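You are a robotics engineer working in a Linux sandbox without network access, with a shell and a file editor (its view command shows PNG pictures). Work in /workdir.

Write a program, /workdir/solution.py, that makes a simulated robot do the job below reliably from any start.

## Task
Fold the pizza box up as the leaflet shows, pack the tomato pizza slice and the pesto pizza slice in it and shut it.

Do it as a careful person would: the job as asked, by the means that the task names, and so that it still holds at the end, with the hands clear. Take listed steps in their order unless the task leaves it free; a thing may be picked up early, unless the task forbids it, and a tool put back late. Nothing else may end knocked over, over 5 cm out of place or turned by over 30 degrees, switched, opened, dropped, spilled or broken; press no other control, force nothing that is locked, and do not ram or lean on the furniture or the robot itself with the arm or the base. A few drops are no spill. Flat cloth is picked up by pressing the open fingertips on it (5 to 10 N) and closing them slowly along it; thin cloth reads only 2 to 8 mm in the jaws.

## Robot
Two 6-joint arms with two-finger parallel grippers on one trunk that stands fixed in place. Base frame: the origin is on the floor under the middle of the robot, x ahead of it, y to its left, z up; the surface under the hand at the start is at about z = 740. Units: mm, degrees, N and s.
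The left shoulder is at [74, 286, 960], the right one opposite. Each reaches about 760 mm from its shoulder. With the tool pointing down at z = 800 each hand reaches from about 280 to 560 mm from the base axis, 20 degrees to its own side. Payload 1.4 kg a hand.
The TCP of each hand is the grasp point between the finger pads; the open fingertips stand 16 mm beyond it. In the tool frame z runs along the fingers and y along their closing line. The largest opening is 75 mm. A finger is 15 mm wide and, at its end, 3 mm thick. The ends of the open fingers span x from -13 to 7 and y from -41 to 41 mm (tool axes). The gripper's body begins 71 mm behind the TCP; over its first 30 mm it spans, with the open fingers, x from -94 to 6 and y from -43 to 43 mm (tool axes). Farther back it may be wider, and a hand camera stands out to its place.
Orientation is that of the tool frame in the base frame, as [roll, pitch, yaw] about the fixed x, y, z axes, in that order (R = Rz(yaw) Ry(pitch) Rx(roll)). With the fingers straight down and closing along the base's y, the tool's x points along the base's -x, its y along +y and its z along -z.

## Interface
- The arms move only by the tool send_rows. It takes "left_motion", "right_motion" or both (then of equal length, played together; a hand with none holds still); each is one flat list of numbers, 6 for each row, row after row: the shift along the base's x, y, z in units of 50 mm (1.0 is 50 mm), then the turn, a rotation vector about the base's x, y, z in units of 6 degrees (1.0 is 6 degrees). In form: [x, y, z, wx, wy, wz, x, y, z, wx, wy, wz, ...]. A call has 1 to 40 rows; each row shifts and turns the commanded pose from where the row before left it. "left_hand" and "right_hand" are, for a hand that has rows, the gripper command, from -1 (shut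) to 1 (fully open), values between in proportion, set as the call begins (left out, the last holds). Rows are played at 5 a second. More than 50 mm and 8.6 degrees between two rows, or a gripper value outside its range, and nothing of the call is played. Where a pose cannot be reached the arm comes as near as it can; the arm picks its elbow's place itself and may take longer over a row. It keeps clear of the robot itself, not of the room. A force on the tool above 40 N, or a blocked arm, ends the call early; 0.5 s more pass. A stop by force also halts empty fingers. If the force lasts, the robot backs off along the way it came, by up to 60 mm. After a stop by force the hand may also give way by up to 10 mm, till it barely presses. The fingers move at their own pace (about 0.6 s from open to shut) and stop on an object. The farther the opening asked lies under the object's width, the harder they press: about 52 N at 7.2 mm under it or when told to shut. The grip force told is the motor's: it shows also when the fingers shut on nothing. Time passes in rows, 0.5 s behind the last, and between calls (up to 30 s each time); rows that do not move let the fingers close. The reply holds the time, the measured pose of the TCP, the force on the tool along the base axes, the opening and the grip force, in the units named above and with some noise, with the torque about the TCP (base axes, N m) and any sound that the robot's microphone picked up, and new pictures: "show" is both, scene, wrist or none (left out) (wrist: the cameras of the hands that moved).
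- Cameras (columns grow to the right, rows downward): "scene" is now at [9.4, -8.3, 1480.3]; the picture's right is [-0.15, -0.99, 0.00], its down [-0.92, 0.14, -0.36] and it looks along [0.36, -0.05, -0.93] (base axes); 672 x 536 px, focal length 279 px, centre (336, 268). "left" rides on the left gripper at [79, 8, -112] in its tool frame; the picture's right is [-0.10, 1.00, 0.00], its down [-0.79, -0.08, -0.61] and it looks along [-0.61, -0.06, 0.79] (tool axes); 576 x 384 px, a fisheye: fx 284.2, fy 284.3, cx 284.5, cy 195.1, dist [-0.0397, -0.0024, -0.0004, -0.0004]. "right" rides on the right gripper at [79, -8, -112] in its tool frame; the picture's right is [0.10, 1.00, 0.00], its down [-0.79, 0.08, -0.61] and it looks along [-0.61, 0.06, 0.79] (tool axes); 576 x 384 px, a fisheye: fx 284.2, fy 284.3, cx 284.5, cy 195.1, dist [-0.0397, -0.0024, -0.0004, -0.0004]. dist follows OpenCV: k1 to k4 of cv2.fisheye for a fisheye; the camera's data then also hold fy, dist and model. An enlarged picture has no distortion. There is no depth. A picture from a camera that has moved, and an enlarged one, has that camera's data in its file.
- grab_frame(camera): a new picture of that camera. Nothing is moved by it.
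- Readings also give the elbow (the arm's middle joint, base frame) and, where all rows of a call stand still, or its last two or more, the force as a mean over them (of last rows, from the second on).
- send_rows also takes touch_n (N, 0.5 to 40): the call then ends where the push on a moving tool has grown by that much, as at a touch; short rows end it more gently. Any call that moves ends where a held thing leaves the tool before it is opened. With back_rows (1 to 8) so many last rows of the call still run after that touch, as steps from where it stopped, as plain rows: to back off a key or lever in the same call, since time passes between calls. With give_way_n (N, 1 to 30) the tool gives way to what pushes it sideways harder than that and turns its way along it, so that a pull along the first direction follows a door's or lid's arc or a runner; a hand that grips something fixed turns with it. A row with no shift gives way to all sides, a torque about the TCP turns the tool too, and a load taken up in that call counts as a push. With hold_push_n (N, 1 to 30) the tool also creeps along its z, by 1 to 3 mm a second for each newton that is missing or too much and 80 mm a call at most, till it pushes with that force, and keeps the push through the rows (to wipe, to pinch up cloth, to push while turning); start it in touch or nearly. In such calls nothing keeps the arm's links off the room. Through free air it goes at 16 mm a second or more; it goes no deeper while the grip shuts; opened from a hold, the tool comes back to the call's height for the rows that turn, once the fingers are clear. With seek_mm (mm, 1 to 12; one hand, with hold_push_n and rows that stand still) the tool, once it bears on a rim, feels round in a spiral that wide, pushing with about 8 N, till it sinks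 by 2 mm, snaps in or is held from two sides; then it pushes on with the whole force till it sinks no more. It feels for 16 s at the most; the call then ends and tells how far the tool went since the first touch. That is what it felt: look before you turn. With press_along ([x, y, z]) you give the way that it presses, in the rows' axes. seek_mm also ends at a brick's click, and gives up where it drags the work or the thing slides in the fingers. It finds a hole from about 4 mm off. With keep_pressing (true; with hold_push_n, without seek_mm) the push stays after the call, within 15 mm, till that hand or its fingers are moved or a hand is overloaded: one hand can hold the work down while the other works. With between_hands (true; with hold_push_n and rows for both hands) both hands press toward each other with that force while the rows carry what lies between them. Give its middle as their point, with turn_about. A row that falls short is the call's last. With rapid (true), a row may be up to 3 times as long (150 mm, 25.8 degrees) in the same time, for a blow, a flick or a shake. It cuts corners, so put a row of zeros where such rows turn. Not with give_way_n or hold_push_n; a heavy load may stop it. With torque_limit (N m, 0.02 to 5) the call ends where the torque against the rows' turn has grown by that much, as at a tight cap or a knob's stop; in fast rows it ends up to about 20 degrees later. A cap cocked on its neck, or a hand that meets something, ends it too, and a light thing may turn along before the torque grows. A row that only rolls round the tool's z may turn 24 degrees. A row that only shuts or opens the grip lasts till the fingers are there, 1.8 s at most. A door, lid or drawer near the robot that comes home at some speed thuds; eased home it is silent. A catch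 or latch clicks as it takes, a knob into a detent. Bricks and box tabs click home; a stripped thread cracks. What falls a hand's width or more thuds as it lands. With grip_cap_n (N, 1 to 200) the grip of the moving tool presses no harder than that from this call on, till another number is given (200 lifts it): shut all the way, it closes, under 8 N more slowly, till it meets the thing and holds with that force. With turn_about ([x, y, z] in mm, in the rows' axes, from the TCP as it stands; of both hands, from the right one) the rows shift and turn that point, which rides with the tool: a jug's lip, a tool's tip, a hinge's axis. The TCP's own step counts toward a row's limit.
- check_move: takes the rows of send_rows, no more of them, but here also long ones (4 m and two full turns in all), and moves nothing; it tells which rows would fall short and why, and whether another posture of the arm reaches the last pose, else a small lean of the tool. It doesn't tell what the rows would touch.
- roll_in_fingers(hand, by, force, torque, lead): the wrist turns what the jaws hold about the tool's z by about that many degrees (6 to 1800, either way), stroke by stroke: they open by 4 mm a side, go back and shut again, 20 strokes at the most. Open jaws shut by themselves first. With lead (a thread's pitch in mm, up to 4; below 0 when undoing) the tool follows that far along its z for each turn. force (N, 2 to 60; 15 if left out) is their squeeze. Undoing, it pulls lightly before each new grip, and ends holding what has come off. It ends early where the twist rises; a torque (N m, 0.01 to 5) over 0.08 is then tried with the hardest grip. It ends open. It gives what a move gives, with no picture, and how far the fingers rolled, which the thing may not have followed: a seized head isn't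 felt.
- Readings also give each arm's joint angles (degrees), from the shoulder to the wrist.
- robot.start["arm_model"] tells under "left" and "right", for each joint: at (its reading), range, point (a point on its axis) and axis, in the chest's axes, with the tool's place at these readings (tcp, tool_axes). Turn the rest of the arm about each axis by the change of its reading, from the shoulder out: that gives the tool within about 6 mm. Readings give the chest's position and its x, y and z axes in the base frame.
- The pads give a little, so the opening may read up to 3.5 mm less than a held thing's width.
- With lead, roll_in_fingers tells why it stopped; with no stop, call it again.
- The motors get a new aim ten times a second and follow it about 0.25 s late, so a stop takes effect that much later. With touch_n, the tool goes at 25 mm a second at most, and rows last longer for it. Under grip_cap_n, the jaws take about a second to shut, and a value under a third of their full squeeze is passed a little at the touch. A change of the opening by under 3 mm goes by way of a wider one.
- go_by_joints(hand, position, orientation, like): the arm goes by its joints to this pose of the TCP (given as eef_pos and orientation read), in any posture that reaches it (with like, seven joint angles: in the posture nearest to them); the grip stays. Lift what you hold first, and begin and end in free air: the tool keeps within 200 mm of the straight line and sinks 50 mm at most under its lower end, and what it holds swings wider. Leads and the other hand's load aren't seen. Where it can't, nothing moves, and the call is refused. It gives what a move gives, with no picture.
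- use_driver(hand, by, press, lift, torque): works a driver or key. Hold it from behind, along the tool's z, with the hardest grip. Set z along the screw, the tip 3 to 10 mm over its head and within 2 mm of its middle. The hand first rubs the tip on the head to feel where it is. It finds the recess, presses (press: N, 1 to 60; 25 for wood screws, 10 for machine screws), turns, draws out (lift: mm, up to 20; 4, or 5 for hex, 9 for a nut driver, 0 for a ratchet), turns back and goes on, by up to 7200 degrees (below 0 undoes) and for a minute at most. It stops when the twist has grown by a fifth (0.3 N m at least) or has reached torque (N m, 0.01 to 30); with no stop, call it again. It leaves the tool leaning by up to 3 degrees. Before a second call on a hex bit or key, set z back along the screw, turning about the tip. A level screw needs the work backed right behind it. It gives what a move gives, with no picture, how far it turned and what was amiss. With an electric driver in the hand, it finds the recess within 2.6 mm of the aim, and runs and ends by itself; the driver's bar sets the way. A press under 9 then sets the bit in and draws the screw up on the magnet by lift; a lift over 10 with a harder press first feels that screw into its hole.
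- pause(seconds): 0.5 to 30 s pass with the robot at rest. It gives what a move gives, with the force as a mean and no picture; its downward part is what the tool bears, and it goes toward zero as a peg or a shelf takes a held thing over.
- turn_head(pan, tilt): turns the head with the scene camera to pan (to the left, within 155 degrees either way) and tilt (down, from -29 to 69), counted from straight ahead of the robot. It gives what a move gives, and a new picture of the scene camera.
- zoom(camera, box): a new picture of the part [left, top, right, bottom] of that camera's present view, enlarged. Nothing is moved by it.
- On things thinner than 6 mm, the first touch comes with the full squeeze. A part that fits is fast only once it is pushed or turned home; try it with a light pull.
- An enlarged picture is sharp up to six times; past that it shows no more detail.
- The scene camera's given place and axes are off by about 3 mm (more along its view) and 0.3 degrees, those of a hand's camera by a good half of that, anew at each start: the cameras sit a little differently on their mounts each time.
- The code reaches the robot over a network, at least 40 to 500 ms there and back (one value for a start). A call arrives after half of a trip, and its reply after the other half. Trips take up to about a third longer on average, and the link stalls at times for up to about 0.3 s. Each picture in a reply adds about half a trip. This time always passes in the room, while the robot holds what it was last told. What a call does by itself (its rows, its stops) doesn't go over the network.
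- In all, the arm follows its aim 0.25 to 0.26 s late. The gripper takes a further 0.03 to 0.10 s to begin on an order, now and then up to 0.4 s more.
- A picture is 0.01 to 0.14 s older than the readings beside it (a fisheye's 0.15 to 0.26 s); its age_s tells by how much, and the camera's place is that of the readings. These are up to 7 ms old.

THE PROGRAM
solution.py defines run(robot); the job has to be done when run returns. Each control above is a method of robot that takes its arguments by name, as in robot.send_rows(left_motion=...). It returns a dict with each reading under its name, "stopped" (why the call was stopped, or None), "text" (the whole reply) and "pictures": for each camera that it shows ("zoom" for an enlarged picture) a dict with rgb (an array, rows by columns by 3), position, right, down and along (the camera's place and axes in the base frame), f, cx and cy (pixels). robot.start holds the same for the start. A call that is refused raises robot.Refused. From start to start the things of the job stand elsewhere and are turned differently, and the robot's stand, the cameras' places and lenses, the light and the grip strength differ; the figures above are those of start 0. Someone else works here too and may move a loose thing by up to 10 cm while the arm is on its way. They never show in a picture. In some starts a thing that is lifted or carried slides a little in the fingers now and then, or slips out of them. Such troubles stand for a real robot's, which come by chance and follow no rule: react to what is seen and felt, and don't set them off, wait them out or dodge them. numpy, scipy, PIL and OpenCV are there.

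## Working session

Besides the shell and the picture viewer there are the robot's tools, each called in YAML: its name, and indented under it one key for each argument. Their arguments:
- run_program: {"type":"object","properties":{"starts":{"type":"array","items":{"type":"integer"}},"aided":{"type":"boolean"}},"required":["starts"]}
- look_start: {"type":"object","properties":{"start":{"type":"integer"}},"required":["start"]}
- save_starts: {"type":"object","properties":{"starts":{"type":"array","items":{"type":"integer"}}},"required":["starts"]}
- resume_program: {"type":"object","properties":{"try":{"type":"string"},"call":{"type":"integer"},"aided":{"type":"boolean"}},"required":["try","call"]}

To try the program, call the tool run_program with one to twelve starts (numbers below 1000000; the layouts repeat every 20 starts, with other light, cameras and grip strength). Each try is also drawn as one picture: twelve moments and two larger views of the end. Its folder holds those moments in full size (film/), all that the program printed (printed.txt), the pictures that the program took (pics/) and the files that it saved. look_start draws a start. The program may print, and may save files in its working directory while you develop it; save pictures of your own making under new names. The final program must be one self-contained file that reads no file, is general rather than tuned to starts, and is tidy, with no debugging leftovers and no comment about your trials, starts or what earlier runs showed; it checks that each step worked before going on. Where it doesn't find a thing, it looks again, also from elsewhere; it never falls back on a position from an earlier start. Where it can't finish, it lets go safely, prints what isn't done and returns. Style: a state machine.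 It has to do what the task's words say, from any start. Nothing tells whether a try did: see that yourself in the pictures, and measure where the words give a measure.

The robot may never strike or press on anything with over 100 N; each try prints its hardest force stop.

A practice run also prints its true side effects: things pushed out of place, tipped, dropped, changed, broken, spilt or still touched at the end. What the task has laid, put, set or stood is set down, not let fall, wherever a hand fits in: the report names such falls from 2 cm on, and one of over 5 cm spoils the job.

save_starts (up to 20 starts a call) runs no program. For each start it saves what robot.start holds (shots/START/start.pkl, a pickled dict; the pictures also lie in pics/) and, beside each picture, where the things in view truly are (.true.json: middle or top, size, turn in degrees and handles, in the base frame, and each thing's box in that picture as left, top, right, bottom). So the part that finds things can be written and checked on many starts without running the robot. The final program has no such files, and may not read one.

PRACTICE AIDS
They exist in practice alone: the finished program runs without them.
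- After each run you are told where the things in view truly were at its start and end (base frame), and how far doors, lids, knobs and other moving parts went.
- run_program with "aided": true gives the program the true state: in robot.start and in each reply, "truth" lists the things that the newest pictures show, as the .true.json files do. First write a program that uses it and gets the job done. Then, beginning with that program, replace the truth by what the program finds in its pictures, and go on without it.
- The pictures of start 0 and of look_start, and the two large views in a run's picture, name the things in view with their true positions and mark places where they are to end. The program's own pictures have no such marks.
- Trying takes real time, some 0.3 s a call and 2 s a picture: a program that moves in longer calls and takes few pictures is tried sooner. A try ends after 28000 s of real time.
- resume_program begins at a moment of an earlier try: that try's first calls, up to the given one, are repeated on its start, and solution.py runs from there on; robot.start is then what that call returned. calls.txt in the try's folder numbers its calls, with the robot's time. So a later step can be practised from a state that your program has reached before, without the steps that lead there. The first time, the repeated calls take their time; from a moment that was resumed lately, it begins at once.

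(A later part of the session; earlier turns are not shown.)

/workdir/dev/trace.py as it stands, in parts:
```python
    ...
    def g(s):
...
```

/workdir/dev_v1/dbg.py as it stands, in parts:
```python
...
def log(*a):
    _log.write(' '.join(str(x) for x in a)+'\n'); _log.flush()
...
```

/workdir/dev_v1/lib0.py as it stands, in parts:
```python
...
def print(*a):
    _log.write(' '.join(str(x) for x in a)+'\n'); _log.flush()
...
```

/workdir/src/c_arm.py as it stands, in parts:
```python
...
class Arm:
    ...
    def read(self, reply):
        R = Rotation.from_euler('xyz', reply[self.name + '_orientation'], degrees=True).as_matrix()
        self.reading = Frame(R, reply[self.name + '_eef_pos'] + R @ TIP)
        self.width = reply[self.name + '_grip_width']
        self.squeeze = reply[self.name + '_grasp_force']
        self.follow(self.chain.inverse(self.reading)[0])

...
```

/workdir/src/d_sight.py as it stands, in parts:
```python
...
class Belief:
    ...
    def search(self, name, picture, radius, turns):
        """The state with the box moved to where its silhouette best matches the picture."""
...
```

```bash
cd /workdir; for s in 1 2 7 8 12 14 15 18; do echo == $s $(grep -m1 -E "press_down" runs/073_start$s/verb.txt | cut -c1-60) ; grep -E "roll_front" runs/073_start$s/verb.txt | head -1 | cut -c1-110; grep -E "fold_ear" runs/073_start$s/verb.txt | sed -n 2,3p | cut -c1-70;  grep -E "raise_back" runs/073_start$s/verb.txt | sed -n 2,3p | cut -c1-110; done; sed -n 266,274p runs/073_start14/calls.txt | cut -c1-250
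```

```text
== 1 251 press_down:1024 l[ 0 36 13] w0.3 g41 F[ 0 0 -1] T(386,1
255 roll_front:1461 l[-3 40 -2] w0.3 g40 F[  0   0 -19] r[   0 -161    3] w0.1 g40 F[ 0  2 -3] T(386,118,0,-9,
134 fold_ear:1431 l[-90 115  22] w2.0 g53 F[-1  0  2] T(383,120,2,-10,
135 fold_ear:1434 l[-65  56  22] w2.0 g54 F[ 0  0 -4] T(377,119,0,-12,
== 2 240 press_down:1024 l[-1 37 12] w0.0 g43 F[ 0 -1 -2] T(341,1
243 roll_front:1461 l[-3 41 -1] w0.0 g43 F[ -2  -1 -19] r[   0 -162    3] w0.0 g40 F[ 1  2 -2] T(341,158,0,10,
124 fold_ear:1431 l[-89 117  22] w1.7 g56 F[0 0 1] T(352,160,1,-1,1) b
125 fold_ear:1434 l[-64  55  23] w1.8 g56 F[ 0  0 -4] T(350,160,3,-2,2
469 raise_back:1565 l[-76 246  14] w1.8 g56 F[ 0  0 -2] r[23 -6 -3] w0.0 g43 F[ -1  -1 -16] T(366,96,0,-4,0) b
470 raise_back:1566 l[-78  77 155] w2.7 g15 F[ 0 -2  3] r[23 -6 -3] w0.0 g43 F[ -1  -1 -16] T(365,96,0,-3,0) b
== 7 58 press_down:1024 l[-2 20 12] w74.7 g0 F[ 0 0 -1] T(248,51
376 roll_front:1461 l[ 1 39  2] w0.0 g45 F[ -3   0 -23] r[   2 -165    0] w0.0 g43 F[-1  3 -3] T(352,103,0,1,0
221 fold_ear:1431 l[-83 114  21] w1.9 g57 F[0 1 2] T(379,106,1,2,0) be
222 fold_ear:1434 l[-67  60  16] w1.8 g58 F[ 0  1 -4] T(378,106,0,1,0)
== 8 239 press_down:1024 l[-1 36 14] w0.1 g42 F[0 0 0] T(337,98,1
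242 roll_front:1461 l[-4 40 -3] w0.1 g42 F[  0   1 -18] r[   0 -160    1] w0.0 g42 F[ 0  2 -2] T(337,98,0,-9,0
127 fold_ear:1431 l[-91 114  23] w1.5 g55 F[ 0  0 -1] T(358,128,2,1,1)
128 fold_ear:1434 l[-66  56  24] w1.5 g55 F[ 0  1 -3] T(352,128,1,-2,0
400 raise_back:1565 l[-78 246  12] w1.9 g55 F[-1  1  2] r[22 -1 -4] w0.1 g42 F[ -1  -1 -15] T(346,102,0,2,0) b
401 raise_back:1566 l[-78  79 155] w2.7 g14 F[-1 -3  4] r[22 -1 -4] w0.1 g42 F[ -1  -1 -15] T(346,101,0,2,0) b
== 12 240 press_down:1024 l[ 0 38 15] w0.0 g38 F[ 0 -2 -4] T(337,9
243 roll_front:1461 l[-4 42 -3] w0.0 g39 F[ -1  -1 -20] r[   1 -160    2] w0.1 g38 F[ 0  3 -3] T(337,97,0,0,0)
135 fold_ear:1431 l[-83 114  24] w2.0 g50 F[0 0 0] T(366,99,1,-1,0) be
136 fold_ear:1434 l[-63  57  22] w1.9 g50 F[ 0  0 -7] T(363,97,0,-1,0)
581 raise_back:1565 l[-76 243  15] w2.2 g50 F[0 0 0] r[19 -1 -5] w0.0 g38 F[  0  -1 -16] T(352,110,0,2,0) be+=
582 raise_back:1566 l[-78  79 153] w2.5 g13 F[-1 -3  6] r[19 -1 -5] w0.0 g38 F[  0  -1 -16] T(352,110,0,2,0) b
== 14 55 press_down:1024 l[-3 20 12] w75.1 g0 F[ 0 0 -1] T(359,20
252 roll_front:1461 l[-3 43 -3] w0.0 g43 F[  0   0 -19] r[   0 -164    1] w0.0 g43 F[ 0  3 -4] T(360,110,0,-6,
148 fold_ear:1431 l[-91 117  23] w1.9 g53 F[ 0  0 -2] T(340,104,1,-9,0
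149 fold_ear:1434 l[-66  57  22] w1.9 g53 F[ 0  0 -4] T(327,103,2,-16,
== 15 85 press_down:1024 l[-3 22 11] w75.0 g0 F[0 0 0] T(331,98,1,
297 roll_front:1461 l[-3 40 -2] w0.0 g39 F[  0   0 -18] r[   0 -162    1] w0.0 g42 F[ 0  2 -2] T(352,119,0,-1,
174 fold_ear:1431 l[-90 115  21] w2.4 g56 F[-1  0  2] T(340,99,2,-11,1
175 fold_ear:1434 l[-66  56  19] w1.8 g55 F[ 0  0 -2] T(332,98,0,-15,0
794 raise_back:1565 l[-77 246  13] w2.1 g55 F[0 0 0] r[19 -2 -5] w0.0 g38 F[  0  -1 -16] T(341,95,0,0,0) be+=8
795 raise_back:1566 l[-77  80 155] w2.7 g14 F[-1 -3  5] r[19 -1 -4] w0.0 g38 F[  0  -1 -16] T(341,94,0,0,0) ba
== 18 264 press_down:1024 l[ 0 36 14] w0.0 g44 F[ 0 -1 -2] T(381,1
267 roll_front:1461 l[-1 43 -4] w0.0 g44 F[  0   0 -17] r[   0 -160    2] w0.1 g46 F[ 0  2 -2] T(381,119,0,0,0
147 fold_ear:1431 l[-90 113  24] w1.6 g60 F[0 0 0] T(388,104,2,-10,1) 
148 fold_ear:1434 l[-64  55  22] w1.6 g60 F[ 0  1 -6] T(385,105,1,-12,
447 raise_back:1565 l[-74 246  14] w2.1 g60 F[-1  1  1] r[23  0 -5] w0.2 g39 F[  0  -1 -15] T(368,115,0,-2,0) 
448 raise_back:1566 l[-79  76 153] w2.5 g12 F[-1 -3  5] r[22 -1 -5] w0.2 g39 F[  0  -1 -15] T(366,114,0,-1,0) 
266 858.2 s send_rows
267 860.7 s send_rows
268 863.9 s send_rows
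269 866.4 s send_rows
270 868.1 s send_rows
271 875.3 s send_rows
272 877.0 s send_rows
273 878.6 s send_rows
274 881.4 s send_rows
```

```bash
cd /workdir; sh L 073_start7 0 9999 | head -60 | cut -c1-130; sh L 073_start15 0 9999 | grep -v NOTE | sed -n 1,80p | cut -c1-110
```

```text
3 == survey t=6 T(251,49,0,-23,0) d(3,2,-0) 
6 == calibrate t=24 T(251,49,0,-23,0) d(1,0,-1) 
18 side+ (right, -1, -10) 0->8 true 6 [253 49 -23] d(-1,1,-0) 
30 side+ (right, -1, 0) 8->21 true 20 [254 50 -23] d(-2,2,0) 
41 side+ (right, -1, -10) 21->27 true 30 [255 49 -23] d(-0,1,0) 
55 side+ (right, -1, -10) 27->84 true 83 bent 160 [248 52 -24] d(-0,1,-1) 
65 shift [248 52 -24] goal [345. 100.] 0 -> [337 93 -7]
80 side+ (left, 1, 0) 84->88 true 87 bent 160 [335 92 -7] d(3,-2,0) be+ 0/-10
90 shift [335 92 -7] goal [345. 100.] 0 -> [343 98 -5]
102 side- (left, -1, -10) 0->0 true 3 [337 98 -4] d(-1,-3,1) 
113 side- (left, -1, -10) 0->11 true 14 [332 98 -5] d(-2,-2,-0) 
121 shift [332 98 -5] goal [345. 100.] 0 -> [344 101 -3]
133 side- (left, -1, -10) 11->30 true 30 [344 98 -3] d(1,-4,0) 
147 side- (left, -1, 0) 30->87 true 84 bent 160 [353 100 -2] d(1,-2,0) 
161 side- (left, -1, 0) 87->87 true 84 bent 160 [359 100 -2] d(3,-2,0) 
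175 side- (left, -1, 0) 87->86 true 84 bent 170 [370 101 -1] d(4,-1,0) 
189 side- (left, -1, 0) 86->86 true 84 bent 170 [375 101 0] d(2,-3,0) 
203 side- (left, -1, 0) 86->86 true 85 bent 170 [381 102 1] d(3,-3,-1) 
217 side- (left, -1, 10) 86->87 true 85 bent 170 [382 105 1] d(3,-1,-1) 
217 == side_walls t=669 T(379,106,0,2,0) side+=86 side-=85 d(3,-1,-1) 
232 shift [378 105 2] goal [330. 100.] 0 -> [331 103 0]
254 shift [345 94 10] goal [330. 100.] 0 -> [331 101 0]
263 == ears t=850 T(343,96,1,-2,0) be+=84 be-=89 fe+=88 fe-=90 d(-1,-1,-0) 
275 top (left, -1, 0) 0->3 true 4 -1 [348 95 -3] d(3,-0,-0) 
287 top (right, -1, 10) 3->3 true 5 -1 [349 93 -4] d(4,-1,-1) 
299 top (left, -1, 0) 3->6 true 6 -1 [349 98 -4] d(4,-1,-1) 
310 top (left, -1, 0) 6->5 true 6 -1 [349 103 -3] d(3,-3,-0) 
321 top (left, -1, 10) 5->8 true 8 -1 [350 107 -3] d(5,-3,-0) 
332 top (left, -1, 0) 8->8 true 9 -1 [345 114 -3] d(-1,-4,0) 
343 top (left, -1, 0) 8->8 true 10 -1 [348 121 -3] d(2,-4,0) 
354 top (left, -1, 0) 8->9 true 10 -1 [346 125 -3] d(0,-3,-1) 
365 top (left, -1, 0) 9->11 true 11 -1 [349 132 -3] d(3,-2,-1) 
371 shift [349 132 -3] goal [345. 100.] 0 -> [348 101 1]
 NOTE 403 heard: click, click
407 == front_wall t=1174 T(352,102,0,1,0) front=89 fe+=89 fe-=89 inner=98 top=81 d(-3,1,-0) inner 89/98 top 89/81
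 NOTE 414 stopped in row 2 (left hand): the force on the tool passed its limit at 40 N 
417 wing- (left, -1, -10) 0->20 true 0 [345 107 1] d(-5,4,0) inner 89/98 top 89/81 wing- 20/0
429 wing- (left, -1, -10) 20->0 true 0 [345 104 1] d(-3,3,0) inner 89/98 top 89/81
439 wing- (left, -1, -10) 0->1 true 2 [341 107 2] d(-4,5,0) inner 89/98 top 89/81
449 wing- (left, -1, -10) 1->0 true 3 [340 105 2] d(-2,3,0) inner 89/98 top 89/81
459 wing- (left, -1, -10) 0->-2 true 4 [340 104 3] d(0,2,1) inner 89/98 top 89/81 wing- -3/4
465 shift [340 104 3] goal [360. 100.] 0 -> [361 103 0]
 NOTE 471 stopped in row 1 (left hand): the force on the tool passed its limit at 40 N 
474 wing- (left, 1, 0) -2->3 true 4 [355 101 1] d(-1,1,1) inner 89/98 top 89/81
486 wing- (left, -1, -10) 3->6 true 6 [358 105 2] d(3,5,2) inner 89/98 top 89/81
497 wing- (left, -1, -10) 6->31 true 24 [357 103 2] d(4,3,1) inner 89/98 top 89/81 wing- 32/24
511 wing- (left, -1, 0) 31->64 true 60 bent 162 [356 103 1] d(-1,5,1) inner 89/98 top 89/81
526 wing- (left, 1, 0) 64->96 true 94 bent 162 [349 105 0] d(-8,6,-0) inner 89/98 top 89/81
536 wing+ (left, -1, -10) 0->-4 true 0 [356 104 0] d(-3,5,-0) top 89/81 wing+ -5/0
546 wing+ (left, -1, -10) -4->-3 true 0 [365 106 0] d(4,7,1) 
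556 wing+ (left, -1, -10) -3->-1 true 1 [370 105 0] d(7,5,1) top 89/81
566 wing+ (left, -1, -10) -1->-3 true 0 [373 105 0] d(7,5,1) top 89/81
576 wing+ (left, -1, -10) -3->-2 true 1 [376 106 0] d(9,6,2) top 89/81
586 wing+ (left, -1, -10) -2->-2 true 0 [379 105 0] d(10,5,2) top 89/81
596 wing+ (left, -1, -10) -2->-2 true 1 [380 105 -1] d(9,5,2) top 89/81
606 wing+ (left, -1, -10) -2->-1 true 0 [379 107 -2] d(7,7,1) top 89/81
616 wing+ (left, -1, -10) -1->-3 true 0 [381 106 -3] d(6,6,0) top 89/81
626 wing+ (left, -1, -10) -3->-2 true 0 [386 109 -2] d(9,9,2) top 89/81
636 wing+ (left, -1, -10) -2->-2 true 0 [389 107 -3] d(11,7,1) 
646 wing+ (left, -1, -10) -2->-2 true 0 [391 107 -3] d(11,7,2) top 89/81
3 == survey t=6 T(342,265,0,-7,0) d(-3,-2,0) 
6 == calibrate t=24 T(342,265,0,-7,0) d(0,1,1) 
16 side+ (left, -1, -10) 0->3 true 0 [343 265 -5] d(-1,0,1) 
27 side+ (left, -1, -10) 3->12 true 8 [346 266 -5] d(-1,1,1) 
38 side+ (left, -1, -10) 12->17 true 17 [343 267 -6] d(-1,2,0) 
49 side+ (left, -1, -10) 17->27 true 30 [340 269 -6] d(-4,4,0) 
61 side+ (left, -1, -10) 27->71 true 70 [301 277 -10] d(-1,2,1) 
69 shift [301 277 -10] goal [345. 100.] 0 -> [339 102 0]
83 side+ (left, 1, 0) 71->89 true 88 bent 160 [327 103 -2] d(-4,5,-1) be+ 0/-13
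89 shift [327 103 -2] goal [360. 100.] -20 -> [365 96 -7]
100 side- (left, -1, -10) 0->7 true 10 [360 95 -7] d(-5,-2,-0) 
111 side- (left, -1, -10) 7->17 true 19 [359 97 -7] d(-6,-0,-0) 
118 side- (left, -1, 0) 17->26 true 19 [359 100 -7] d(-7,3,-0) side- 26/19
134 side- (left, -1, 0) 26->41 true 30 bent 160 [379 95 -9] d(-11,5,1) fe+ -10/0 side- 41/30
146 side- (left, -1, 0) 41->70 true 65 [393 93 -15] d(-11,8,1) fe+ -10/0 side- 70/65
156 shift [393 93 -15] goal [330. 100.] 0 -> [339 101 -11]
170 side- (left, -1, 0) 70->90 true 86 bent 160 [337 103 -11] d(-4,3,-0) be- 0/-10
170 == side_walls t=437 T(341,100,0,-11,0) side+=87 side-=86 d(-4,3,-0) be- 0/-10
193 shift [334 98 -10] goal [360. 140.] 0 -> [357 137 0]
207 shift [358 139 2] goal [345. 100.] -30 -> [339 101 -30]
217 == ears t=624 T(346,97,1,-34,0) be+=87 be-=87 fe+=88 fe-=89 d(-9,8,2) 
225 shift [337 105 -32] goal [345. 100.] 0 -> [340 100 1]
236 top (left, -1, 0) 0->2 true 4 -1 [339 93 1] d(-11,-3,1) 
247 top (left, -1, 0) 2->6 true 7 0 [343 99 0] d(-8,-6,0) 
258 top (left, -1, 0) 6->10 true 9 1 [348 104 -1] d(-4,-6,-0) 
269 top (left, -1, 0) 10->12 true 11 1 [348 105 -2] d(-3,-8,-1) 
280 top (left, -1, 0) 12->13 true 12 2 [351 110 -2] d(-1,-8,-1) 
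291 top (left, -1, 0) 13->14 true 13 2 [352 112 -2] d(-0,-7,-1) 
328 == front_wall t=858 T(352,120,0,-1,0) front=89 fe+=89 fe-=89 inner=98 top=81 d(-0,0,-0) inner 89/98 top 89
339 wing- (left, 1, 0) 0->-6 true 0 [345 122 -1] d(-3,2,-1) inner 89/98 top 89/81 wing- -7/0
349 wing- (left, 1, 10) -6->-4 true 0 [340 121 0] d(-3,1,-1) inner 89/98 top 89/81 wing- -5/0
356 wing- (left, 1, 10) -4->1 true 1 [333 116 -1] d(-9,-3,-2) top 89/81
367 wing- (left, 1, 10) 1->-4 true 0 [336 121 0] d(-3,-0,-1) inner 89/98 top 89/81 wing- -5/0
373 shift [336 121 0] goal [360. 100.] 0 -> [357 102 0]
384 wing- (left, 1, 0) -4->16 true 17 [354 104 -1] d(-6,-0,-2) inner 89/98 top 89/81
396 wing- (left, 1, 0) 16->42 true 36 [351 103 -1] d(-9,-1,-2) inner 89/98 top 89/81 wing- 42/36
410 wing- (left, 1, 0) 42->96 true 94 bent 162 [349 104 -1] d(-11,0,-2) inner 89/98 top 89/81
420 wing+ (left, -1, -10) 0->-3 true 0 [356 105 0] d(-3,0,-0) top 89/81
430 wing+ (left, -1, -10) -3->-1 true 0 [359 105 0] d(-1,-1,-0) 
440 wing+ (left, -1, -10) -1->-2 true 0 [361 106 -1] d(-0,-0,-1) top 89/81
450 wing+ (left, -1, -10) -2->-2 true 0 [361 106 -1] d(-2,0,-0) top 89/81
460 wing+ (left, -1, -10) -2->-3 true 0 [362 108 -2] d(-2,2,-1) 
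470 wing+ (left, -1, -10) -3->-2 true 0 [365 106 -2] d(-1,0,-0) top 89/81
480 wing+ (left, -1, -10) -2->-3 true 0 [365 108 -3] d(-2,1,-1) top 89/81
490 wing+ (left, -1, -10) -3->-2 true 0 [366 108 -3] d(-3,1,-1) 
500 wing+ (left, -1, -10) -2->-3 true 0 [369 107 -3] d(-1,0,-1) top 89/81
510 wing+ (left, -1, -10) -3->-3 true 0 [367 109 -4] d(-3,1,-1) top 89/81
520 wing+ (left, -1, -10) -3->-3 true 0 [371 110 -4] d(-1,2,-1) 
530 wing+ (left, -1, -10) -3->-2 true 0 [371 108 -4] d(-3,0,-1) top 89/81
540 wing+ (left, -1, -10) -2->-3 true 0 [373 108 -5] d(-2,0,-1) 
550 wing+ (left, -1, -10) -3->-1 true 0 [373 110 -5] d(-4,1,-1) 
560 wing+ (left, -1, -10) -1->-2 true 0 [377 109 -5] d(-1,-0,-1) top 89/81
570 wing+ (left, -1, -10) -2->-2 true 0 [381 108 -5] d(1,-1,-0) top 89/81
570 TROUBLE in lid_edges [lid_edges:1898, fold:1335] the wing+ does not stay up
570 == recover t=1376 T(380,109,1,-5,0) d(1,-1,-0) top 89/81
572 == survey t=1381 T(380,109,1,-5,0) d(1,1,0) 
576 == calibrate t=1400 T(380,109,1,-5,0) d(1,1,0) inner 89/98 top 89/81
586 wing+ (left, -1, -10) -2->-4 true 0 [384 110 -4] d(4,-0,1) inner 89/98 top 89/81
596 wing+ (left, -1, -10) -4->-3 true 0 [383 110 -5] d(1,0,-0) top 89/81
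606 wing+ (left, -1, -10) -3->-3 true 0 [386 111 -5] d(2,1,1) inner 89/98 top 89/81
616 wing+ (left, -1, -10) -3->-3 true 0 [389 110 -5] d(4,0,1) inner 89/98 top 89/81
626 wing+ (left, -1, -10) -3->-3 true 0 [389 111 -6] d(3,1,-0) top 89/81
636 wing+ (left, -1, -10) -3->-3 true 0 [389 111 -6] d(3,1,-0) inner 89/98 top 89/81
646 wing+ (left, -1, -10) -3->-2 true 0 [388 112 -7] d(1,2,-1) inner 89/98 top 89/81
656 wing+ (left, -1, -10) -2->-3 true 0 [393 112 -7] d(4,1,0) top 89/81
662 shift [393 112 -7] goal [345. 100.] 0 -> [342 102 0]
672 wing+ (left, -1, -10) -3->-4 true 0 [342 103 0] d(-1,0,-0) inner 89/98 top 89/81
682 wing+ (left, -1, 0) -4->-3 true 0 [342 104 0] d(-1,2,0) inner 89/98 top 89/81
692 wing+ (left, -1, 0) -3->0 true 2 [343 104 0] d(-0,2,0) top 89/81
702 wing+ (left, -1, -10) 0->-1 true 3 [346 103 0] d(1,1,-0) inner 89/98 top 89/81
712 wing+ (left, -1, -10) -1->-1 true 3 [348 106 0] d(2,3,-0) top 89/81
723 wing+ (left, -1, 0) -1->15 true 19 [345 104 0] d(0,1,-0) top 89/81
735 wing+ (left, -1, 0) 15->37 true 40 [329 97 5] d(-3,-0,0) inner 89/98 top 89/81
751 wing+ (left, 1, 10) 37->95 true 93 bent 162 [330 97 5] d(0,-0,0) inner 89/98 top 89/81
751 TROUBLE in lid_edges [lid_edges:1898, fold:1335] the wing+ does not stay up
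751 == recover t=1794 T(330,97,1,5,0) d(0,-0,0) inner 89/98 top 89/81
753 == survey t=1800 T(330,97,1,5,0) d(1,1,0) flap -5/1
757 == calibrate t=1820 T(330,97,1,5,0) d(1,1,0) flap -4/1 inner 89/98 top 89/81
768 flap (left, 1, 0) -4->16 true 19 [333 97 5] d(3,1,0) 
781 flap (left, 1, 0) 16->58 true 56 bent 105 [333 98 5] d(3,3,0) inner 89/98 top 89/81
```

```bash
cd /workdir; sh V 073_start7 527 547 wing+ | cut -c1-130; echo; sh V 073_start15 411 431 wing+ | cut -c1-130; echo;  sh V 073_start15 713 724 wing+ | cut -c1-130
```

```text
527 travel l[75 210 46] w74.7 g0 F[0 0 0] T(357,99,1,0,0)
 LOOK left 117/120 d(-5,5,-0) inner 89/98
528 stroke l[76 211 9] w74.7 g0 F[0 0 -1] T(357,99,1,0,0)
 LOOK left 103/105 d(-5,6,-0) inner 89/98
529 draw_up l[76 212 -1] w74.7 g0 F[-1 0 -14] T(357,99,1,0,0)
530 draw_up l[74 212 0] w65.6 g3 F[-3 0 -17] T(358,99,1,0,0)
531 draw_up l[73 212 0] w60.7 g13 F[-5 0 -18] T(358,99,1,0,0)
532 draw_up l[72 212 -1] w60.7 g12 F[-4 0 -22] T(358,99,1,0,0) wing+=2
533 draw_up l[61 207 4] w38.1 g0 F[-3 0 -20] T(359,99,1,0,0)
534 draw_up l[76 209 7] w62.6 g0 F[-1 1 -2] T(359,99,1,0,0)
535 stroke l[75 207 20] w62.6 g0 F[-1 1 1] T(359,99,1,0,0)
536 rise l[75 205 105] w74.8 g0 F[0 1 1] T(359,99,1,0,0)
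 LOOK left 123/123 d(-3,5,-0) top 89/81 wing+ -5/0
 ARRANGE 'left', -1, -10) at [355.8 103.6 -0. ] 0.0s
537 travel l[76 223 46] w74.8 g0 F[0 0 0] T(359,99,1,0,0)
 LOOK left 114/115 d(3,7,0) inner 89/98
538 stroke l[75 223 9] w74.8 g0 F[0 0 0] T(359,99,1,0,0)
 LOOK left 102/103 d(2,8,0) inner 89/98
539 draw_up l[74 224 -1] w74.2 g0 F[-1 0 -14] T(359,99,1,0,0)
540 draw_up l[74 224 -1] w63.9 g9 F[-3 0 -18] T(361,99,1,-1,0)
541 draw_up l[71 224 -1] w64.0 g8 F[-5 0 -18] T(361,99,1,-1,0)
542 draw_up l[71 224 -1] w63.3 g14 F[-4 0 -22] T(361,99,1,-1,0)
543 draw_up l[62 220 5] w39.6 g0 F[-2 -1 -22] T(361,99,1,-1,0)
544 draw_up l[75 222 6] w64.5 g0 F[-1 0 -4] T(361,99,1,-1,0)
545 stroke l[74 221 19] w64.6 g0 F[0 1 0] T(361,99,1,-1,0)
546 rise l[74 220 105] w74.9 g0 F[-1 1 1] T(361,99,1,-1,0)
 LOOK left 120/121 d(4,7,1)
 ARRANGE 'left', -1, -10) at [364.6 106. 0.4] 0.0s
547 travel l[77 197 47] w74.9 g0 F[0 0 0] T(361,99,1,-1,0)
 LOOK left 125/125 d(8,6,2) inner 89/98

411 travel l[76 210 47] w75.2 g0 F[0 0 1] T(360,104,1,1,0)
 LOOK left 118/121 d(-5,-1,-2) inner 89/98
412 stroke l[77 210 9] w75.2 g0 F[0 0 -1] T(360,104,1,1,0)
 LOOK left 104/105 d(-6,1,-2) inner 89/98
413 draw_up l[76 213 -3] w74.9 g0 F[1 0 -14] T(360,104,1,1,0)
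414 draw_up l[76 214 -4] w64.0 g4 F[0 0 -17] T(362,105,1,0,0)
415 draw_up l[75 214 -4] w58.4 g3 F[-2 0 -19] T(362,105,1,0,0)
416 draw_up l[71 214 -5] w57.7 g12 F[-3 0 -21] T(362,105,1,0,0) wing+=2
417 draw_up l[61 211 0] w36.9 g0 F[-2 0 -19] T(362,105,1,0,0)
418 draw_up l[74 212 6] w61.5 g0 F[-1 0 -2] T(359,105,1,0,0)
419 stroke l[74 212 18] w61.6 g0 F[-1 1 1] T(359,105,1,0,0)
420 rise l[75 211 104] w74.6 g0 F[-1 1 1] T(359,105,1,0,0)
 LOOK left 123/124 d(-3,0,-0) top 89/81
 ARRANGE 'left', -1, -10) at [355.5 105.2 -0.3] 0.0s
421 travel l[78 223 46] w74.6 g0 F[0 0 -1] T(359,105,1,0,0)
 LOOK left 111/115 d(-2,-0,-0)
422 stroke l[78 224 10] w74.6 g0 F[0 0 -1] T(359,105,1,0,0)
 LOOK left 109/110 d(-2,0,-0) inner 89/98
423 draw_up l[76 225 -2] w74.4 g0 F[1 0 -15] T(359,105,1,0,0)
424 draw_up l[76 226 -3] w61.3 g4 F[0 0 -17] T(362,105,1,0,0)
425 draw_up l[75 226 -3] w61.2 g5 F[-2 0 -18] T(362,105,1,0,0)
426 draw_up l[72 225 -5] w60.2 g9 F[-3 0 -22] T(362,105,1,0,0)
427 draw_up l[62 223 1] w40.0 g0 F[-2 0 -21] T(361,105,1,0,0)
428 draw_up l[76 224 7] w64.5 g0 F[0 0 -3] T(360,106,1,0,0)
429 stroke l[76 223 21] w65.1 g0 F[-1 1 2] T(360,106,1,0,0)
430 rise l[77 222 104] w74.9 g0 F[0 1 1] T(360,106,1,0,0)
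 LOOK left 120/120 d(-1,-1,-0)
 ARRANGE 'left', -1, -10) at [358.7 104.7 -0.4] 0.0s
431 travel l[78 197 46] w74.9 g0 F[0 0 -1] T(360,106,1,0,0)
 LOOK left 119/124 d(1,-2,-0) inner 89/98

713 travel l[78 221 44] w75.2 g0 F[0 0 -1] T(346,103,1,0,0) wing+=3
 LOOK left 113/113 d(2,2,-0) inner 89/98 top 89/81
714 stroke l[76 221 5] w75.2 g0 F[0 0 -1] T(346,103,1,0,0) wing+=3
 LOOK left 110/110 d(1,2,-0) inner 89/98 top 89/81
715 draw_up l[77 223 -3] w74.5 g0 F[1 0 -15] T(346,103,1,0,0) wing+=3
716 draw_up l[78 224 -4] w61.5 g4 F[0 0 -18] T(348,103,1,0,0) wing+=3
717 draw_up l[76 223 -4] w58.5 g4 F[-2 0 -19] T(349,103,1,0,0) wing+=3
718 draw_up l[73 223 -5] w55.5 g12 F[-3 0 -21] T(349,103,1,0,0) wing+=3
719 draw_up l[70 222 1] w54.2 g12 F[-3 0 -20] T(349,103,1,0,0) wing+=27
720 draw_up l[69 222 5] w47.8 g10 F[-4 0 -19] T(349,103,1,0,0) wing+=46
721 draw_up l[83 224 14] w72.8 g0 F[-1 0 -3] T(345,103,1,0,0) wing+=19
722 stroke l[84 226 27] w72.7 g0 F[-2 1 3] T(345,103,1,0,0) wing+=19
723 rise l[86 228 104] w72.7 g0 F[-1 1 2] T(345,103,1,0,0) wing+=19
 LOOK left 108/108 d(0,1,-0) top 89/81
 ARRANGE 'left', -1, 0) at [345.1 104.2 -0. ] 0.0s
724 travel l[78 209 45] w72.7 g0 F[0 0 -1] T(345,103,1,0,0) wing+=19
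 LOOK left 108/116 d(0,1,-0) inner 89/98 top 89/81
```

```bash
cd /workdir; for s in 1 2 8 12 14 18; do echo == $s; sh L 073_start$s | grep -E "^[0-9]+ (side|wing|top|flap)" | awk '{printf "%s %s%s%s %s t%s | ", $2,$3,$4,$5,$6,$8} END{print ""}' | sed 's/left/l/g; s/right/r/g; s/side/s/g; s/wing/w/g'; done
```

```text
== 1
s- (l,-1,0) 0->7 t12 | s- (l,-1,0) 7->22 t24 | s- (l,-1,0) 22->39 t37 | s- (l,-1,0) 39->87 t85 | s- (l,-1,0) 87->89 t86 | s+ (l,1,0) 0->11 t12 | s+ (l,1,0) 11->28 t28 | s+ (l,1,0) 28->63 t62 | s+ (l,1,0) 63->89 t87 | top (l,-1,0) 0->5 t6 | top (l,-1,0) 5->9 t9 | top (l,-1,0) 9->12 t10 | top (l,-1,0) 12->13 t12 | top (l,-1,0) 13->13 t12 | top (l,-1,0) 13->14 t13 | 
== 2
s- (l,-1,0) 0->9 t12 | s- (l,-1,0) 9->23 t25 | s- (l,-1,0) 23->86 t84 | s- (l,-1,0) 86->89 t86 | s+ (l,1,0) 0->12 t14 | s+ (l,1,0) 12->28 t30 | s+ (l,1,0) 28->84 t84 | s+ (l,1,0) 84->90 t90 | top (l,-1,0) 0->5 t6 | top (l,-1,0) 5->9 t9 | top (l,-1,0) 9->11 t12 | top (l,-1,0) 11->13 t13 | top (l,-1,0) 13->14 t15 | w- (l,1,10) 0->-4 t2 | w- (l,-1,-10) -4->5 t8 | w- (l,1,10) 5->16 t8 | w- (l,1,0) 16->40 t33 | w- (l,1,0) 40->85 t83 | w- (l,1,0) 85->96 t95 | w+ (l,-1,-10) 0->-1 t2 | w+ (l,-1,-10) -1->0 t3 | w+ (l,-1,-10) 0->1 t3 | w+ (l,-1,-10) 1->2 t6 | w+ (l,-1,-10) 2->21 t21 | w+ (l,-1,-10) 21->88 t87 | w+ (l,-1,-10) 88->96 t94 | flap (l,1,0) 0->15 t20 | flap (l,1,0) 15->54 t56 | 
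== 8
s+ (l,1,0) 0->8 t14 | s+ (l,1,0) 8->28 t30 | s+ (l,1,0) 28->87 t86 | s+ (l,1,0) 87->91 t89 | s- (l,-1,0) 0->8 t13 | s- (l,-1,-10) 8->30 t29 | s- (l,-1,0) 30->83 t80 | s- (l,-1,0) 83->89 t87 | top (l,-1,0) 0->4 t6 | top (l,-1,0) 4->9 t10 | top (l,-1,0) 9->11 t12 | top (l,-1,0) 11->13 t14 | top (l,-1,0) 13->13 t15 | top (l,-1,0) 13->16 t17 | w- (l,1,0) 0->8 t8 | w- (l,1,0) 8->28 t24 | w- (l,1,0) 28->82 t79 | w- (l,1,0) 82->95 t93 | w+ (l,-1,0) 0->18 t20 | w+ (l,-1,0) 18->41 t35 | w+ (l,-1,0) 41->96 t95 | flap (l,1,0) 0->15 t21 | flap (l,1,0) 15->53 t54 | 
== 12
s- (l,1,0) 0->10 t11 | s- (l,1,0) 10->26 t27 | s- (l,1,0) 26->87 t85 | s- (l,-1,0) 87->88 t86 | s+ (l,1,0) 0->3 t8 | s+ (l,1,0) 3->14 t16 | s+ (l,1,0) 14->29 t29 | s+ (l,1,0) 29->84 t83 | s+ (l,1,0) 84->90 t88 | top (l,-1,0) 0->4 t6 | top (l,-1,0) 4->7 t8 | top (l,-1,0) 7->10 t11 | top (l,-1,0) 10->12 t13 | top (l,-1,0) 12->13 t14 | top (l,-1,0) 13->16 t16 | w- (l,1,10) 0->3 t1 | w- (l,-1,-10) 3->20 t1 | w- (l,1,0) 20->0 t0 | w- (l,1,10) 0->-4 t0 | w- (l,1,10) -4->-3 t0 | w- (l,1,10) -3->-2 t0 | w- (l,1,10) -2->2 t0 | w- (l,1,10) -3->2 t0 | w- (l,1,10) 2->-3 t0 | w- (l,1,10) -3->-2 t0 | w- (l,1,10) -2->0 t1 | w- (l,1,10) 0->4 t1 | w- (l,1,10) 4->4 t1 | w- (l,1,10) 4->-4 t0 | w- (l,1,0) -4->-3 t0 | w- (l,1,0) -3->-4 t0 | w- (l,1,0) -4->-3 t0 | w- (l,1,0) -3->3 t7 | w- (l,1,0) 3->26 t7 | w- (l,1,0) 26->38 t33 | w- (l,1,0) 38->95 t93 | w+ (l,-1,0) 0->5 t8 | w+ (l,-1,0) 5->23 t24 | w+ (l,-1,0) 23->94 t93 | flap (l,1,0) 0->18 t20 | flap (l,1,0) 18->62 t62 | 
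== 14
s- (l,1,0) 0->10 t11 | s- (l,1,10) 10->31 t29 | s- (l,1,0) 31->31 t30 | s- (l,1,0) 31->85 t84 | s- (l,-1,0) 85->90 t88 | s+ (l,1,0) 0->11 t13 | s+ (l,1,0) 11->22 t24 | s+ (l,1,0) 22->34 t34 | s+ (l,1,0) 34->86 t85 | s+ (l,1,0) 86->90 t88 | top (l,-1,0) 0->3 t6 | top (l,-1,0) 3->7 t9 | top (l,-1,0) 7->10 t11 | top (l,-1,0) 10->12 t13 | top (l,-1,0) 12->14 t15 | 
== 18
s- (l,1,0) 0->6 t6 | s- (l,1,0) 6->15 t18 | s- (l,1,0) 15->32 t32 | s- (l,1,0) 32->85 t84 | s- (l,-1,0) 85->89 t87 | s+ (l,1,0) 0->10 t14 | s+ (l,1,0) 10->22 t25 | s+ (l,1,0) 22->75 t73 | s+ (l,1,0) 75->82 t80 | s+ (l,1,10) 82->90 t87 | top (l,-1,0) 0->4 t6 | top (l,-1,0) 4->8 t9 | top (l,-1,0) 8->10 t11 | top (l,-1,0) 10->12 t12 | top (l,-1,0) 12->12 t13 | top (l,-1,0) 12->13 t14 | top (l,-1,0) 13->14 t15 | w- (l,1,0) 0->0 t0 | w- (l,1,0) 0->2 t1 | w- (l,1,0) 2->2 t1 | w- (l,1,0) 2->19 t19 | w- (l,1,0) 19->41 t34 | w- (l,1,0) 41->94 t93 | w+ (l,-1,-10) 0->-3 t1 | w+ (l,-1,-10) -3->5 t8 | w+ (l,-1,-10) 5->22 t24 | w+ (l,-1,-10) 22->94 t93 | flap (l,1,0) 0->19 t20 | flap (l,1,0) 19->62 t61 | 
```

```bash
cd /workdir; cat > t/first.py <<'E'
import sys,re,glob
for run in sys.argv[1:]:
    L=open('../runs/%s/verb.txt'%run).read().split('\n'); lg=open('../runs/%s/log.txt'%run).read().split('\n')
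    V={int(l.split()[0]):l for l in L if l[:1].isdigit()}
    cnt={}
    for l in lg:
        m=re.match(r"(\d+) stroke (\S+) \('(\w+)', (-?\d+), (-?\d+)\) (-?\d+)->(-?\d+) true (-?\d+)",l)
        if not m: continue
        n,name=int(m[1]),m[2]
        if name=='top': continue
        seq=[];k=n-2
        while k in V and 'draw_up' in V[k]: seq.insert(0,V[k]);k-=1
        if len(seq)<4: continue
        def ang(l):
            x=re.search(' '+re.escape(name)+r'=(-?\d+)',l); return int(x[1]) if x else 0
        if ang(seq[0])>4: continue
        cnt[name]=cnt.get(name,0)+1
        if cnt[name]>5: continue
        o=''
        for s in seq[:5]:
            x=re.search(m[3][0]+r'\[\s*(-?\d+)\s+(-?\d+)\s+(-?\d+)\] w([\d.]+) g(\d+) F\[\s*(-?\d+)\s+(-?\d+)\s+(-?\d+)',s)
            o+=' %4.1f/%2s/%-2d'%(float(x[4]),x[5],ang(s))
        x=re.search(m[3][0]+r'\[\s*(-?\d+)\s+(-?\d+)\s+(-?\d+)\]',seq[0])
        print(run[4:].replace('start',''),n,name,m[3][0],m[4],m[5],'z',x[3],o,'=>',m[8])
E
cd t; python3 first.py 073_start{1,2,7,8,12,14,15,18} | sort -k3,3 -s | column -t
```

```text
bash: column: command not found
```

```bash
cd /workdir/t; python3 first.py 073_start{1,2,7,8,12,14,15,18} | sort -k3,3 -s
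```

```text
2 447 flap l 1 0 z -2  74.7/ 0/0  72.0/ 4/0  72.3/ 4/0  61.3/12/0  59.3/ 9/27 => 20
8 373 flap l 1 0 z -3  74.7/ 0/0  68.8/ 5/0  68.7/ 3/0  64.4/12/0  62.2/ 9/26 => 21
12 553 flap l 1 0 z -2  75.0/ 0/0  62.3/10/0  62.2/ 0/2  58.9/11/2  57.3/ 9/26 => 20
15 768 flap l 1 0 z -1  74.2/ 0/0  66.8/ 3/0  62.1/ 6/0  61.1/12/0  59.4/11/25 => 19
18 426 flap l 1 0 z -3  74.7/ 0/0  68.6/ 4/0  68.6/ 4/0  63.6/11/0  61.8/11/26 => 20
1 84 side+ l 1 0 z -5  74.7/ 0/0  62.1/ 7/0  62.1/ 7/0  62.0/15/0  60.9/ 9/20 => 12
2 74 side+ l 1 0 z -5  74.5/ 0/0  66.4/ 4/0  62.2/17/0  61.9/16/0  60.7/15/22 => 14
7 18 side+ r -1 -10 z -3  74.7/ 0/0  69.9/ 3/0  66.2/ 4/0  61.1/10/0  60.0/13/18 => 6
8 17 side+ l 1 0 z -3  74.7/ 0/0  69.8/ 3/0  69.8/ 3/0  61.1/11/0  59.5/11/21 => 14
12 75 side+ l 1 0 z -5  74.5/ 0/0  59.0/ 8/0  59.0/ 8/0  57.8/12/0  57.0/13/18 => 8
14 87 side+ l 1 0 z -4  74.6/ 0/0  60.8/ 8/0  60.3/ 7/0  60.5/15/0  58.9/ 9/20 => 13
15 16 side+ l -1 -10 z -2  74.7/ 0/0  61.0/ 4/0  58.6/ 4/0  56.9/ 9/0  42.3/ 0/0  => 0
15 27 side+ l -1 -10 z -1  74.7/ 0/0  57.9/ 8/0  58.4/ 2/0  54.7/12/0  53.7/14/17 => 8
18 86 side+ l 1 0 z -4  74.8/ 0/0  62.3/ 9/0  62.2/ 9/0  62.0/16/0  60.4/ 9/20 => 14
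1 17 side- l -1 0 z -4  74.9/ 0/0  64.1/ 5/0  59.8/ 5/0  58.0/13/0  56.9/15/18 => 12
2 17 side- l -1 0 z 1  74.5/ 0/0  68.9/ 4/0  60.3/ 5/0  57.4/12/0  56.8/15/18 => 12
7 102 side- l -1 -10 z -1  74.9/ 0/0  65.9/ 5/0  62.6/ 6/0  59.4/10/0  58.3/12/19 => 3
7 113 side- l -1 -10 z 0  74.7/ 0/3  70.4/ 4/3  63.7/ 3/4  59.6/13/3  58.1/14/22 => 14
8 84 side- l -1 0 z -3  74.7/ 0/0  68.5/ 4/0  62.5/10/0  60.7/10/0  59.8/12/19 => 13
12 17 side- l 1 0 z -2  74.6/ 0/0  65.9/ 4/0  58.4/ 8/0  56.4/12/0  55.5/12/19 => 11
14 17 side- l 1 0 z -1  74.9/ 0/0  72.3/ 3/0  60.7/ 4/0  51.5/14/0  50.7/10/19 => 11
15 100 side- l -1 -10 z -1  74.6/ 0/0  59.6/ 4/0  59.2/ 0/0  51.7/10/0  50.8/13/17 => 10
18 17 side- l 1 0 z -4  74.7/ 0/0  66.3/ 5/0  57.9/ 0/0  51.8/10/0  51.0/14/18 => 6
2 366 wing+ l -1 -10 z -2  74.6/ 0/0  60.8/ 3/0  58.8/ 0/0  56.4/10/0  34.2/ 0/2  => 2
2 376 wing+ l -1 -10 z -2  74.4/ 0/2  61.1/ 4/2  59.8/ 2/2  55.8/10/2  37.7/ 0/3  => 3
2 386 wing+ l -1 -10 z -2  74.6/ 0/3  59.2/ 4/3  58.4/ 2/3  55.2/13/3  34.1/ 0/3  => 3
2 397 wing+ l -1 -10 z -2  74.6/ 0/3  58.5/ 3/3  58.1/ 2/3  54.6/11/3  53.0/11/22 => 6
7 536 wing+ l -1 -10 z -1  74.7/ 0/0  65.6/ 3/0  60.7/13/0  60.7/12/2  38.1/ 0/0  => 0
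7 546 wing+ l -1 -10 z -1  74.2/ 0/0  63.9/ 9/0  64.0/ 8/0  63.3/14/0  39.6/ 0/0  => 0
7 556 wing+ l -1 -10 z 0  74.4/ 0/0  63.7/ 6/0  63.7/ 6/0  63.1/14/0  45.2/ 0/0  => 1
7 566 wing+ l -1 -10 z -1  74.5/ 0/0  65.3/ 8/0  65.2/ 7/2  64.2/14/2  41.1/ 0/0  => 0
7 576 wing+ l -1 -10 z -1  75.0/ 0/0  60.9/11/0  59.1/ 3/0  58.7/14/0  35.1/ 0/0  => 1
8 335 wing+ l -1 0 z -4  74.6/ 0/0  60.8/ 7/0  61.0/ 8/0  60.8/16/0  59.1/14/27 => 20
12 517 wing+ l -1 0 z -2  74.7/ 0/0  58.6/ 4/0  58.6/ 4/0  57.7/10/0  56.3/10/24 => 8
15 420 wing+ l -1 -10 z -3  74.9/ 0/0  64.0/ 4/0  58.4/ 3/0  57.7/12/2  36.9/ 0/0  => 0
15 430 wing+ l -1 -10 z -2  74.4/ 0/0  61.3/ 4/0  61.2/ 5/0  60.2/ 9/0  40.0/ 0/0  => 0
15 440 wing+ l -1 -10 z -2  74.3/ 0/0  58.6/ 5/0  58.6/ 4/0  55.7/10/0  33.6/ 0/0  => 0
15 450 wing+ l -1 -10 z -2  74.1/ 0/0  62.1/ 7/0  62.1/ 7/0  60.0/12/0  35.4/ 0/0  => 0
15 460 wing+ l -1 -10 z -3  74.4/ 0/0  59.7/ 6/0  59.7/ 5/0  58.3/10/0  40.1/ 0/0  => 0
18 379 wing+ l -1 -10 z -3  74.6/ 0/0  64.0/ 4/0  64.0/ 4/0  63.4/14/0  42.5/ 0/0  => 1
18 390 wing+ l -1 -10 z -3  74.6/ 0/0  63.9/ 4/0  58.6/13/2  58.6/11/2  57.3/11/23 => 8
2 291 wing- l 1 10 z 1  74.3/ 0/0  69.5/ 3/0  58.4/ 5/0  55.7/12/2  38.4/ 0/2  => 2
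2 308 wing- l -1 -10 z 1  74.7/ 0/2  66.4/ 3/2  59.2/ 1/2  51.9/11/2  50.7/11/23 => 8
7 429 wing- l -1 -10 z 3  73.5/ 0/0  68.2/ 4/0  65.1/19/0  64.4/15/0  38.1/ 0/0  => 0
7 439 wing- l -1 -10 z 3  74.7/ 0/0  66.7/ 5/0  59.6/ 3/0  55.6/12/0  33.9/ 0/0  => 2
7 449 wing- l -1 -10 z 1  74.5/ 0/0  66.2/ 5/0  59.5/11/2  55.8/10/2  44.4/ 0/3  => 3
7 459 wing- l -1 -10 z 1  74.3/ 0/3  61.6/ 8/3  61.7/ 0/3  51.8/12/3  37.3/ 0/4  => 4
7 486 wing- l -1 -10 z 1  73.4/ 0/4  66.3/ 4/4  61.0/17/4  59.3/16/6  43.7/ 0/6  => 6
8 285 wing- l 1 0 z -1  74.5/ 0/0  64.3/ 3/0  55.9/ 0/0  50.5/10/0  49.4/11/22 => 8
12 308 wing- l 1 0 z 0  74.6/ 0/0  62.0/ 7/0  57.6/ 1/0  54.3/14/0  33.7/ 0/0  => 0
12 318 wing- l 1 10 z 0  74.6/ 0/0  72.3/ 3/0  62.8/ 3/0  59.3/10/0  47.5/ 0/0  => 0
12 328 wing- l 1 10 z 0  74.8/ 0/0  63.1/ 3/0  58.3/ 2/0  54.8/11/0  35.9/ 0/0  => 0
12 338 wing- l 1 10 z -1  74.8/ 0/0  59.2/12/0  57.6/ 1/0  53.7/10/0  39.0/ 0/0  => 0
12 381 wing- l 1 10 z 0  74.4/ 0/0  60.2/ 9/0  58.8/ 1/0  54.2/ 9/0  36.3/ 0/0  => 0
15 339 wing- l 1 0 z -1  74.7/ 0/0  64.7/ 4/0  59.2/ 0/0  54.5/12/0  33.1/ 0/0  => 0
15 349 wing- l 1 10 z 0  74.6/ 0/0  67.4/ 4/0  57.9/ 3/0  55.0/10/0  43.3/ 0/0  => 0
15 367 wing- l 1 10 z 0  74.5/ 0/0  62.8/ 6/0  59.4/ 2/0  54.1/12/0  33.0/ 0/0  => 0
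15 384 wing- l 1 0 z -1  74.4/ 0/0  63.3/ 3/0  59.0/ 0/0  55.2/12/0  53.7/12/24 => 17
18 309 wing- l 1 0 z -2  74.8/ 0/0  69.8/ 3/0  60.8/ 7/0  60.0/11/0  35.2/ 0/0  => 0
18 329 wing- l 1 0 z -2  74.6/ 0/0  69.2/ 9/0  68.4/ 5/0  66.1/11/0  49.5/ 0/0  => 1
18 340 wing- l 1 0 z -2  75.2/ 0/0  63.7/12/0  62.1/ 6/0  61.1/13/0  59.2/12/24 => 19
```

```bash
cd /workdir; sh V 073_start14 286 9999 front,top,inner | grep -E "roll_front" | sed 's/ l\[[^]]*\] w[0-9.]* g[0-9]* F\[[^]]*\]//' | awk 'NR<=22 || /w[0-9]\.[0-9] g/' | cut -c1-130
```

```text
288 roll_front r[1 -88 34] w74.8 g0 F[0 0 -1] T(360,112,0,-6,0) front=52 inner=65 top=56
289 roll_front r[0 -85 38] w74.8 g0 F[0 1 -1] T(360,112,0,-6,0) front=52 inner=65 top=56
290 roll_front r[0 -74 45] w74.8 g0 F[0 1 -2] T(360,112,0,-6,0) front=52 inner=65 top=56
291 roll_front r[0 -69 47] w74.9 g1 F[0 2 -2] T(360,112,0,-6,0) front=61 inner=65 top=56
292 roll_front r[0 -68 46] w62.2 g0 F[0 3 -1] T(360,112,0,-6,0) front=70 inner=65 top=56
293 roll_front r[-2 -69 44] w49.2 g1 F[0 2 0] T(360,112,0,-6,0) front=77 inner=65 top=56
294 roll_front r[-1 -72 43] w36.4 g1 F[0 2 0] T(360,112,0,-6,0) front=84 inner=65 top=56
295 roll_front r[2 -78 45] w36.0 g1 F[0 2 -1] T(360,112,0,-6,0) front=75 inner=65 top=56
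296 roll_front r[3 -78 45] w36.0 g0 F[0 1 -1] T(360,112,0,-6,0) front=72 inner=65 top=56
297 roll_front r[3 -81 40] w36.0 g0 F[0 1 -1] T(360,112,0,-6,0) front=67 inner=65 top=56
298 roll_front r[0 -79 37] w36.4 g1 F[0 2 -5] T(360,112,0,-6,0) front=65 inner=65 top=57
299 roll_front r[-1 -80 35] w36.7 g3 F[0 3 -12] T(360,112,0,-6,0) front=65 inner=66 top=57
300 roll_front r[-1 -83 34] w28.0 g4 F[0 2 -12] T(360,112,0,-6,0) front=67 inner=67 top=58
301 roll_front r[-1 -84 33] w28.0 g3 F[0 3 -20] T(360,112,0,-6,0) front=67 inner=67 top=58
302 roll_front r[-2 -83 34] w28.1 g3 F[0 3 -11] T(360,112,0,-6,0) front=68 inner=67 top=57
303 roll_front r[-1 -81 37] w5.5 g56 F[0 2 -11] T(360,112,0,-6,0) front=91 inner=130 top=34
304 roll_front r[0 -80 37] w8.2 g8 F[0 2 -12] T(360,112,0,-6,0) front=88 inner=99 top=60
305 roll_front r[-3 -84 31] w8.3 g8 F[1 2 -28] T(360,113,0,-6,0) front=87 inner=96 top=62
306 roll_front r[-1 -83 34] w18.9 g2 F[0 2 -12] T(360,113,0,-6,0) front=77 inner=70 top=58
307 roll_front r[1 -84 37] w66.0 g0 F[0 0 0] T(360,113,0,-6,0) front=52 inner=68 top=55
322 roll_front r[0 -89 33] w74.9 g0 F[0 1 -2] T(361,115,0,-6,0) front=52 inner=68 top=55
323 roll_front r[1 -84 36] w74.9 g0 F[-1 0 -1] T(361,115,0,-6,0) front=52 inner=68 top=55
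337 roll_front r[1 -80 37] w5.9 g56 F[0 2 -10] T(361,115,0,-6,0) front=91 inner=135 top=24
338 roll_front r[0 -81 36] w7.3 g10 F[0 2 -11] T(361,115,0,-6,0) front=89 inner=116 top=44
339 roll_front r[-1 -83 31] w7.4 g10 F[0 2 -28] T(361,116,0,-6,0) front=88 inner=113 top=48
377 roll_front r[1 -83 37] w6.3 g56 F[0 2 -12] T(343,98,0,0,0) front=91 inner=129 top=37
378 roll_front r[0 -84 37] w8.1 g10 F[0 2 -12] T(343,98,0,0,0) front=88 inner=111 top=47
379 roll_front r[-2 -88 30] w8.1 g10 F[1 2 -29] T(343,98,0,0,0) front=88 inner=110 top=50
411 roll_front r[4 -83 3] w8.3 g56 F[-1 0 1] T(343,101,0,0,0) front=91 inner=119 top=60
412 roll_front r[4 -84 2] w9.0 g10 F[-1 -1 1] T(343,101,0,0,0) front=91 inner=119 top=60
413 roll_front r[4 -86 -2] w9.0 g10 F[0 0 -17] T(343,101,0,0,0) front=90 inner=116 top=64
445 roll_front r[3 -85 35] w6.2 g56 F[0 2 -12] T(344,104,0,0,0) front=91 inner=129 top=35
446 roll_front r[3 -85 35] w8.0 g10 F[0 2 -12] T(344,104,0,0,0) front=89 inner=112 top=46
447 roll_front r[1 -88 31] w8.1 g10 F[0 2 -29] T(344,104,0,0,0) front=88 inner=110 top=49
479 roll_front r[2 -84 35] w6.2 g56 F[0 2 -11] T(343,105,0,0,0) front=91 inner=130 top=35
480 roll_front r[2 -84 35] w7.9 g10 F[0 2 -10] T(343,105,0,0,0) front=88 inner=112 top=46
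481 roll_front r[-1 -87 31] w8.0 g10 F[0 2 -27] T(343,105,0,0,0) front=88 inner=110 top=48
```

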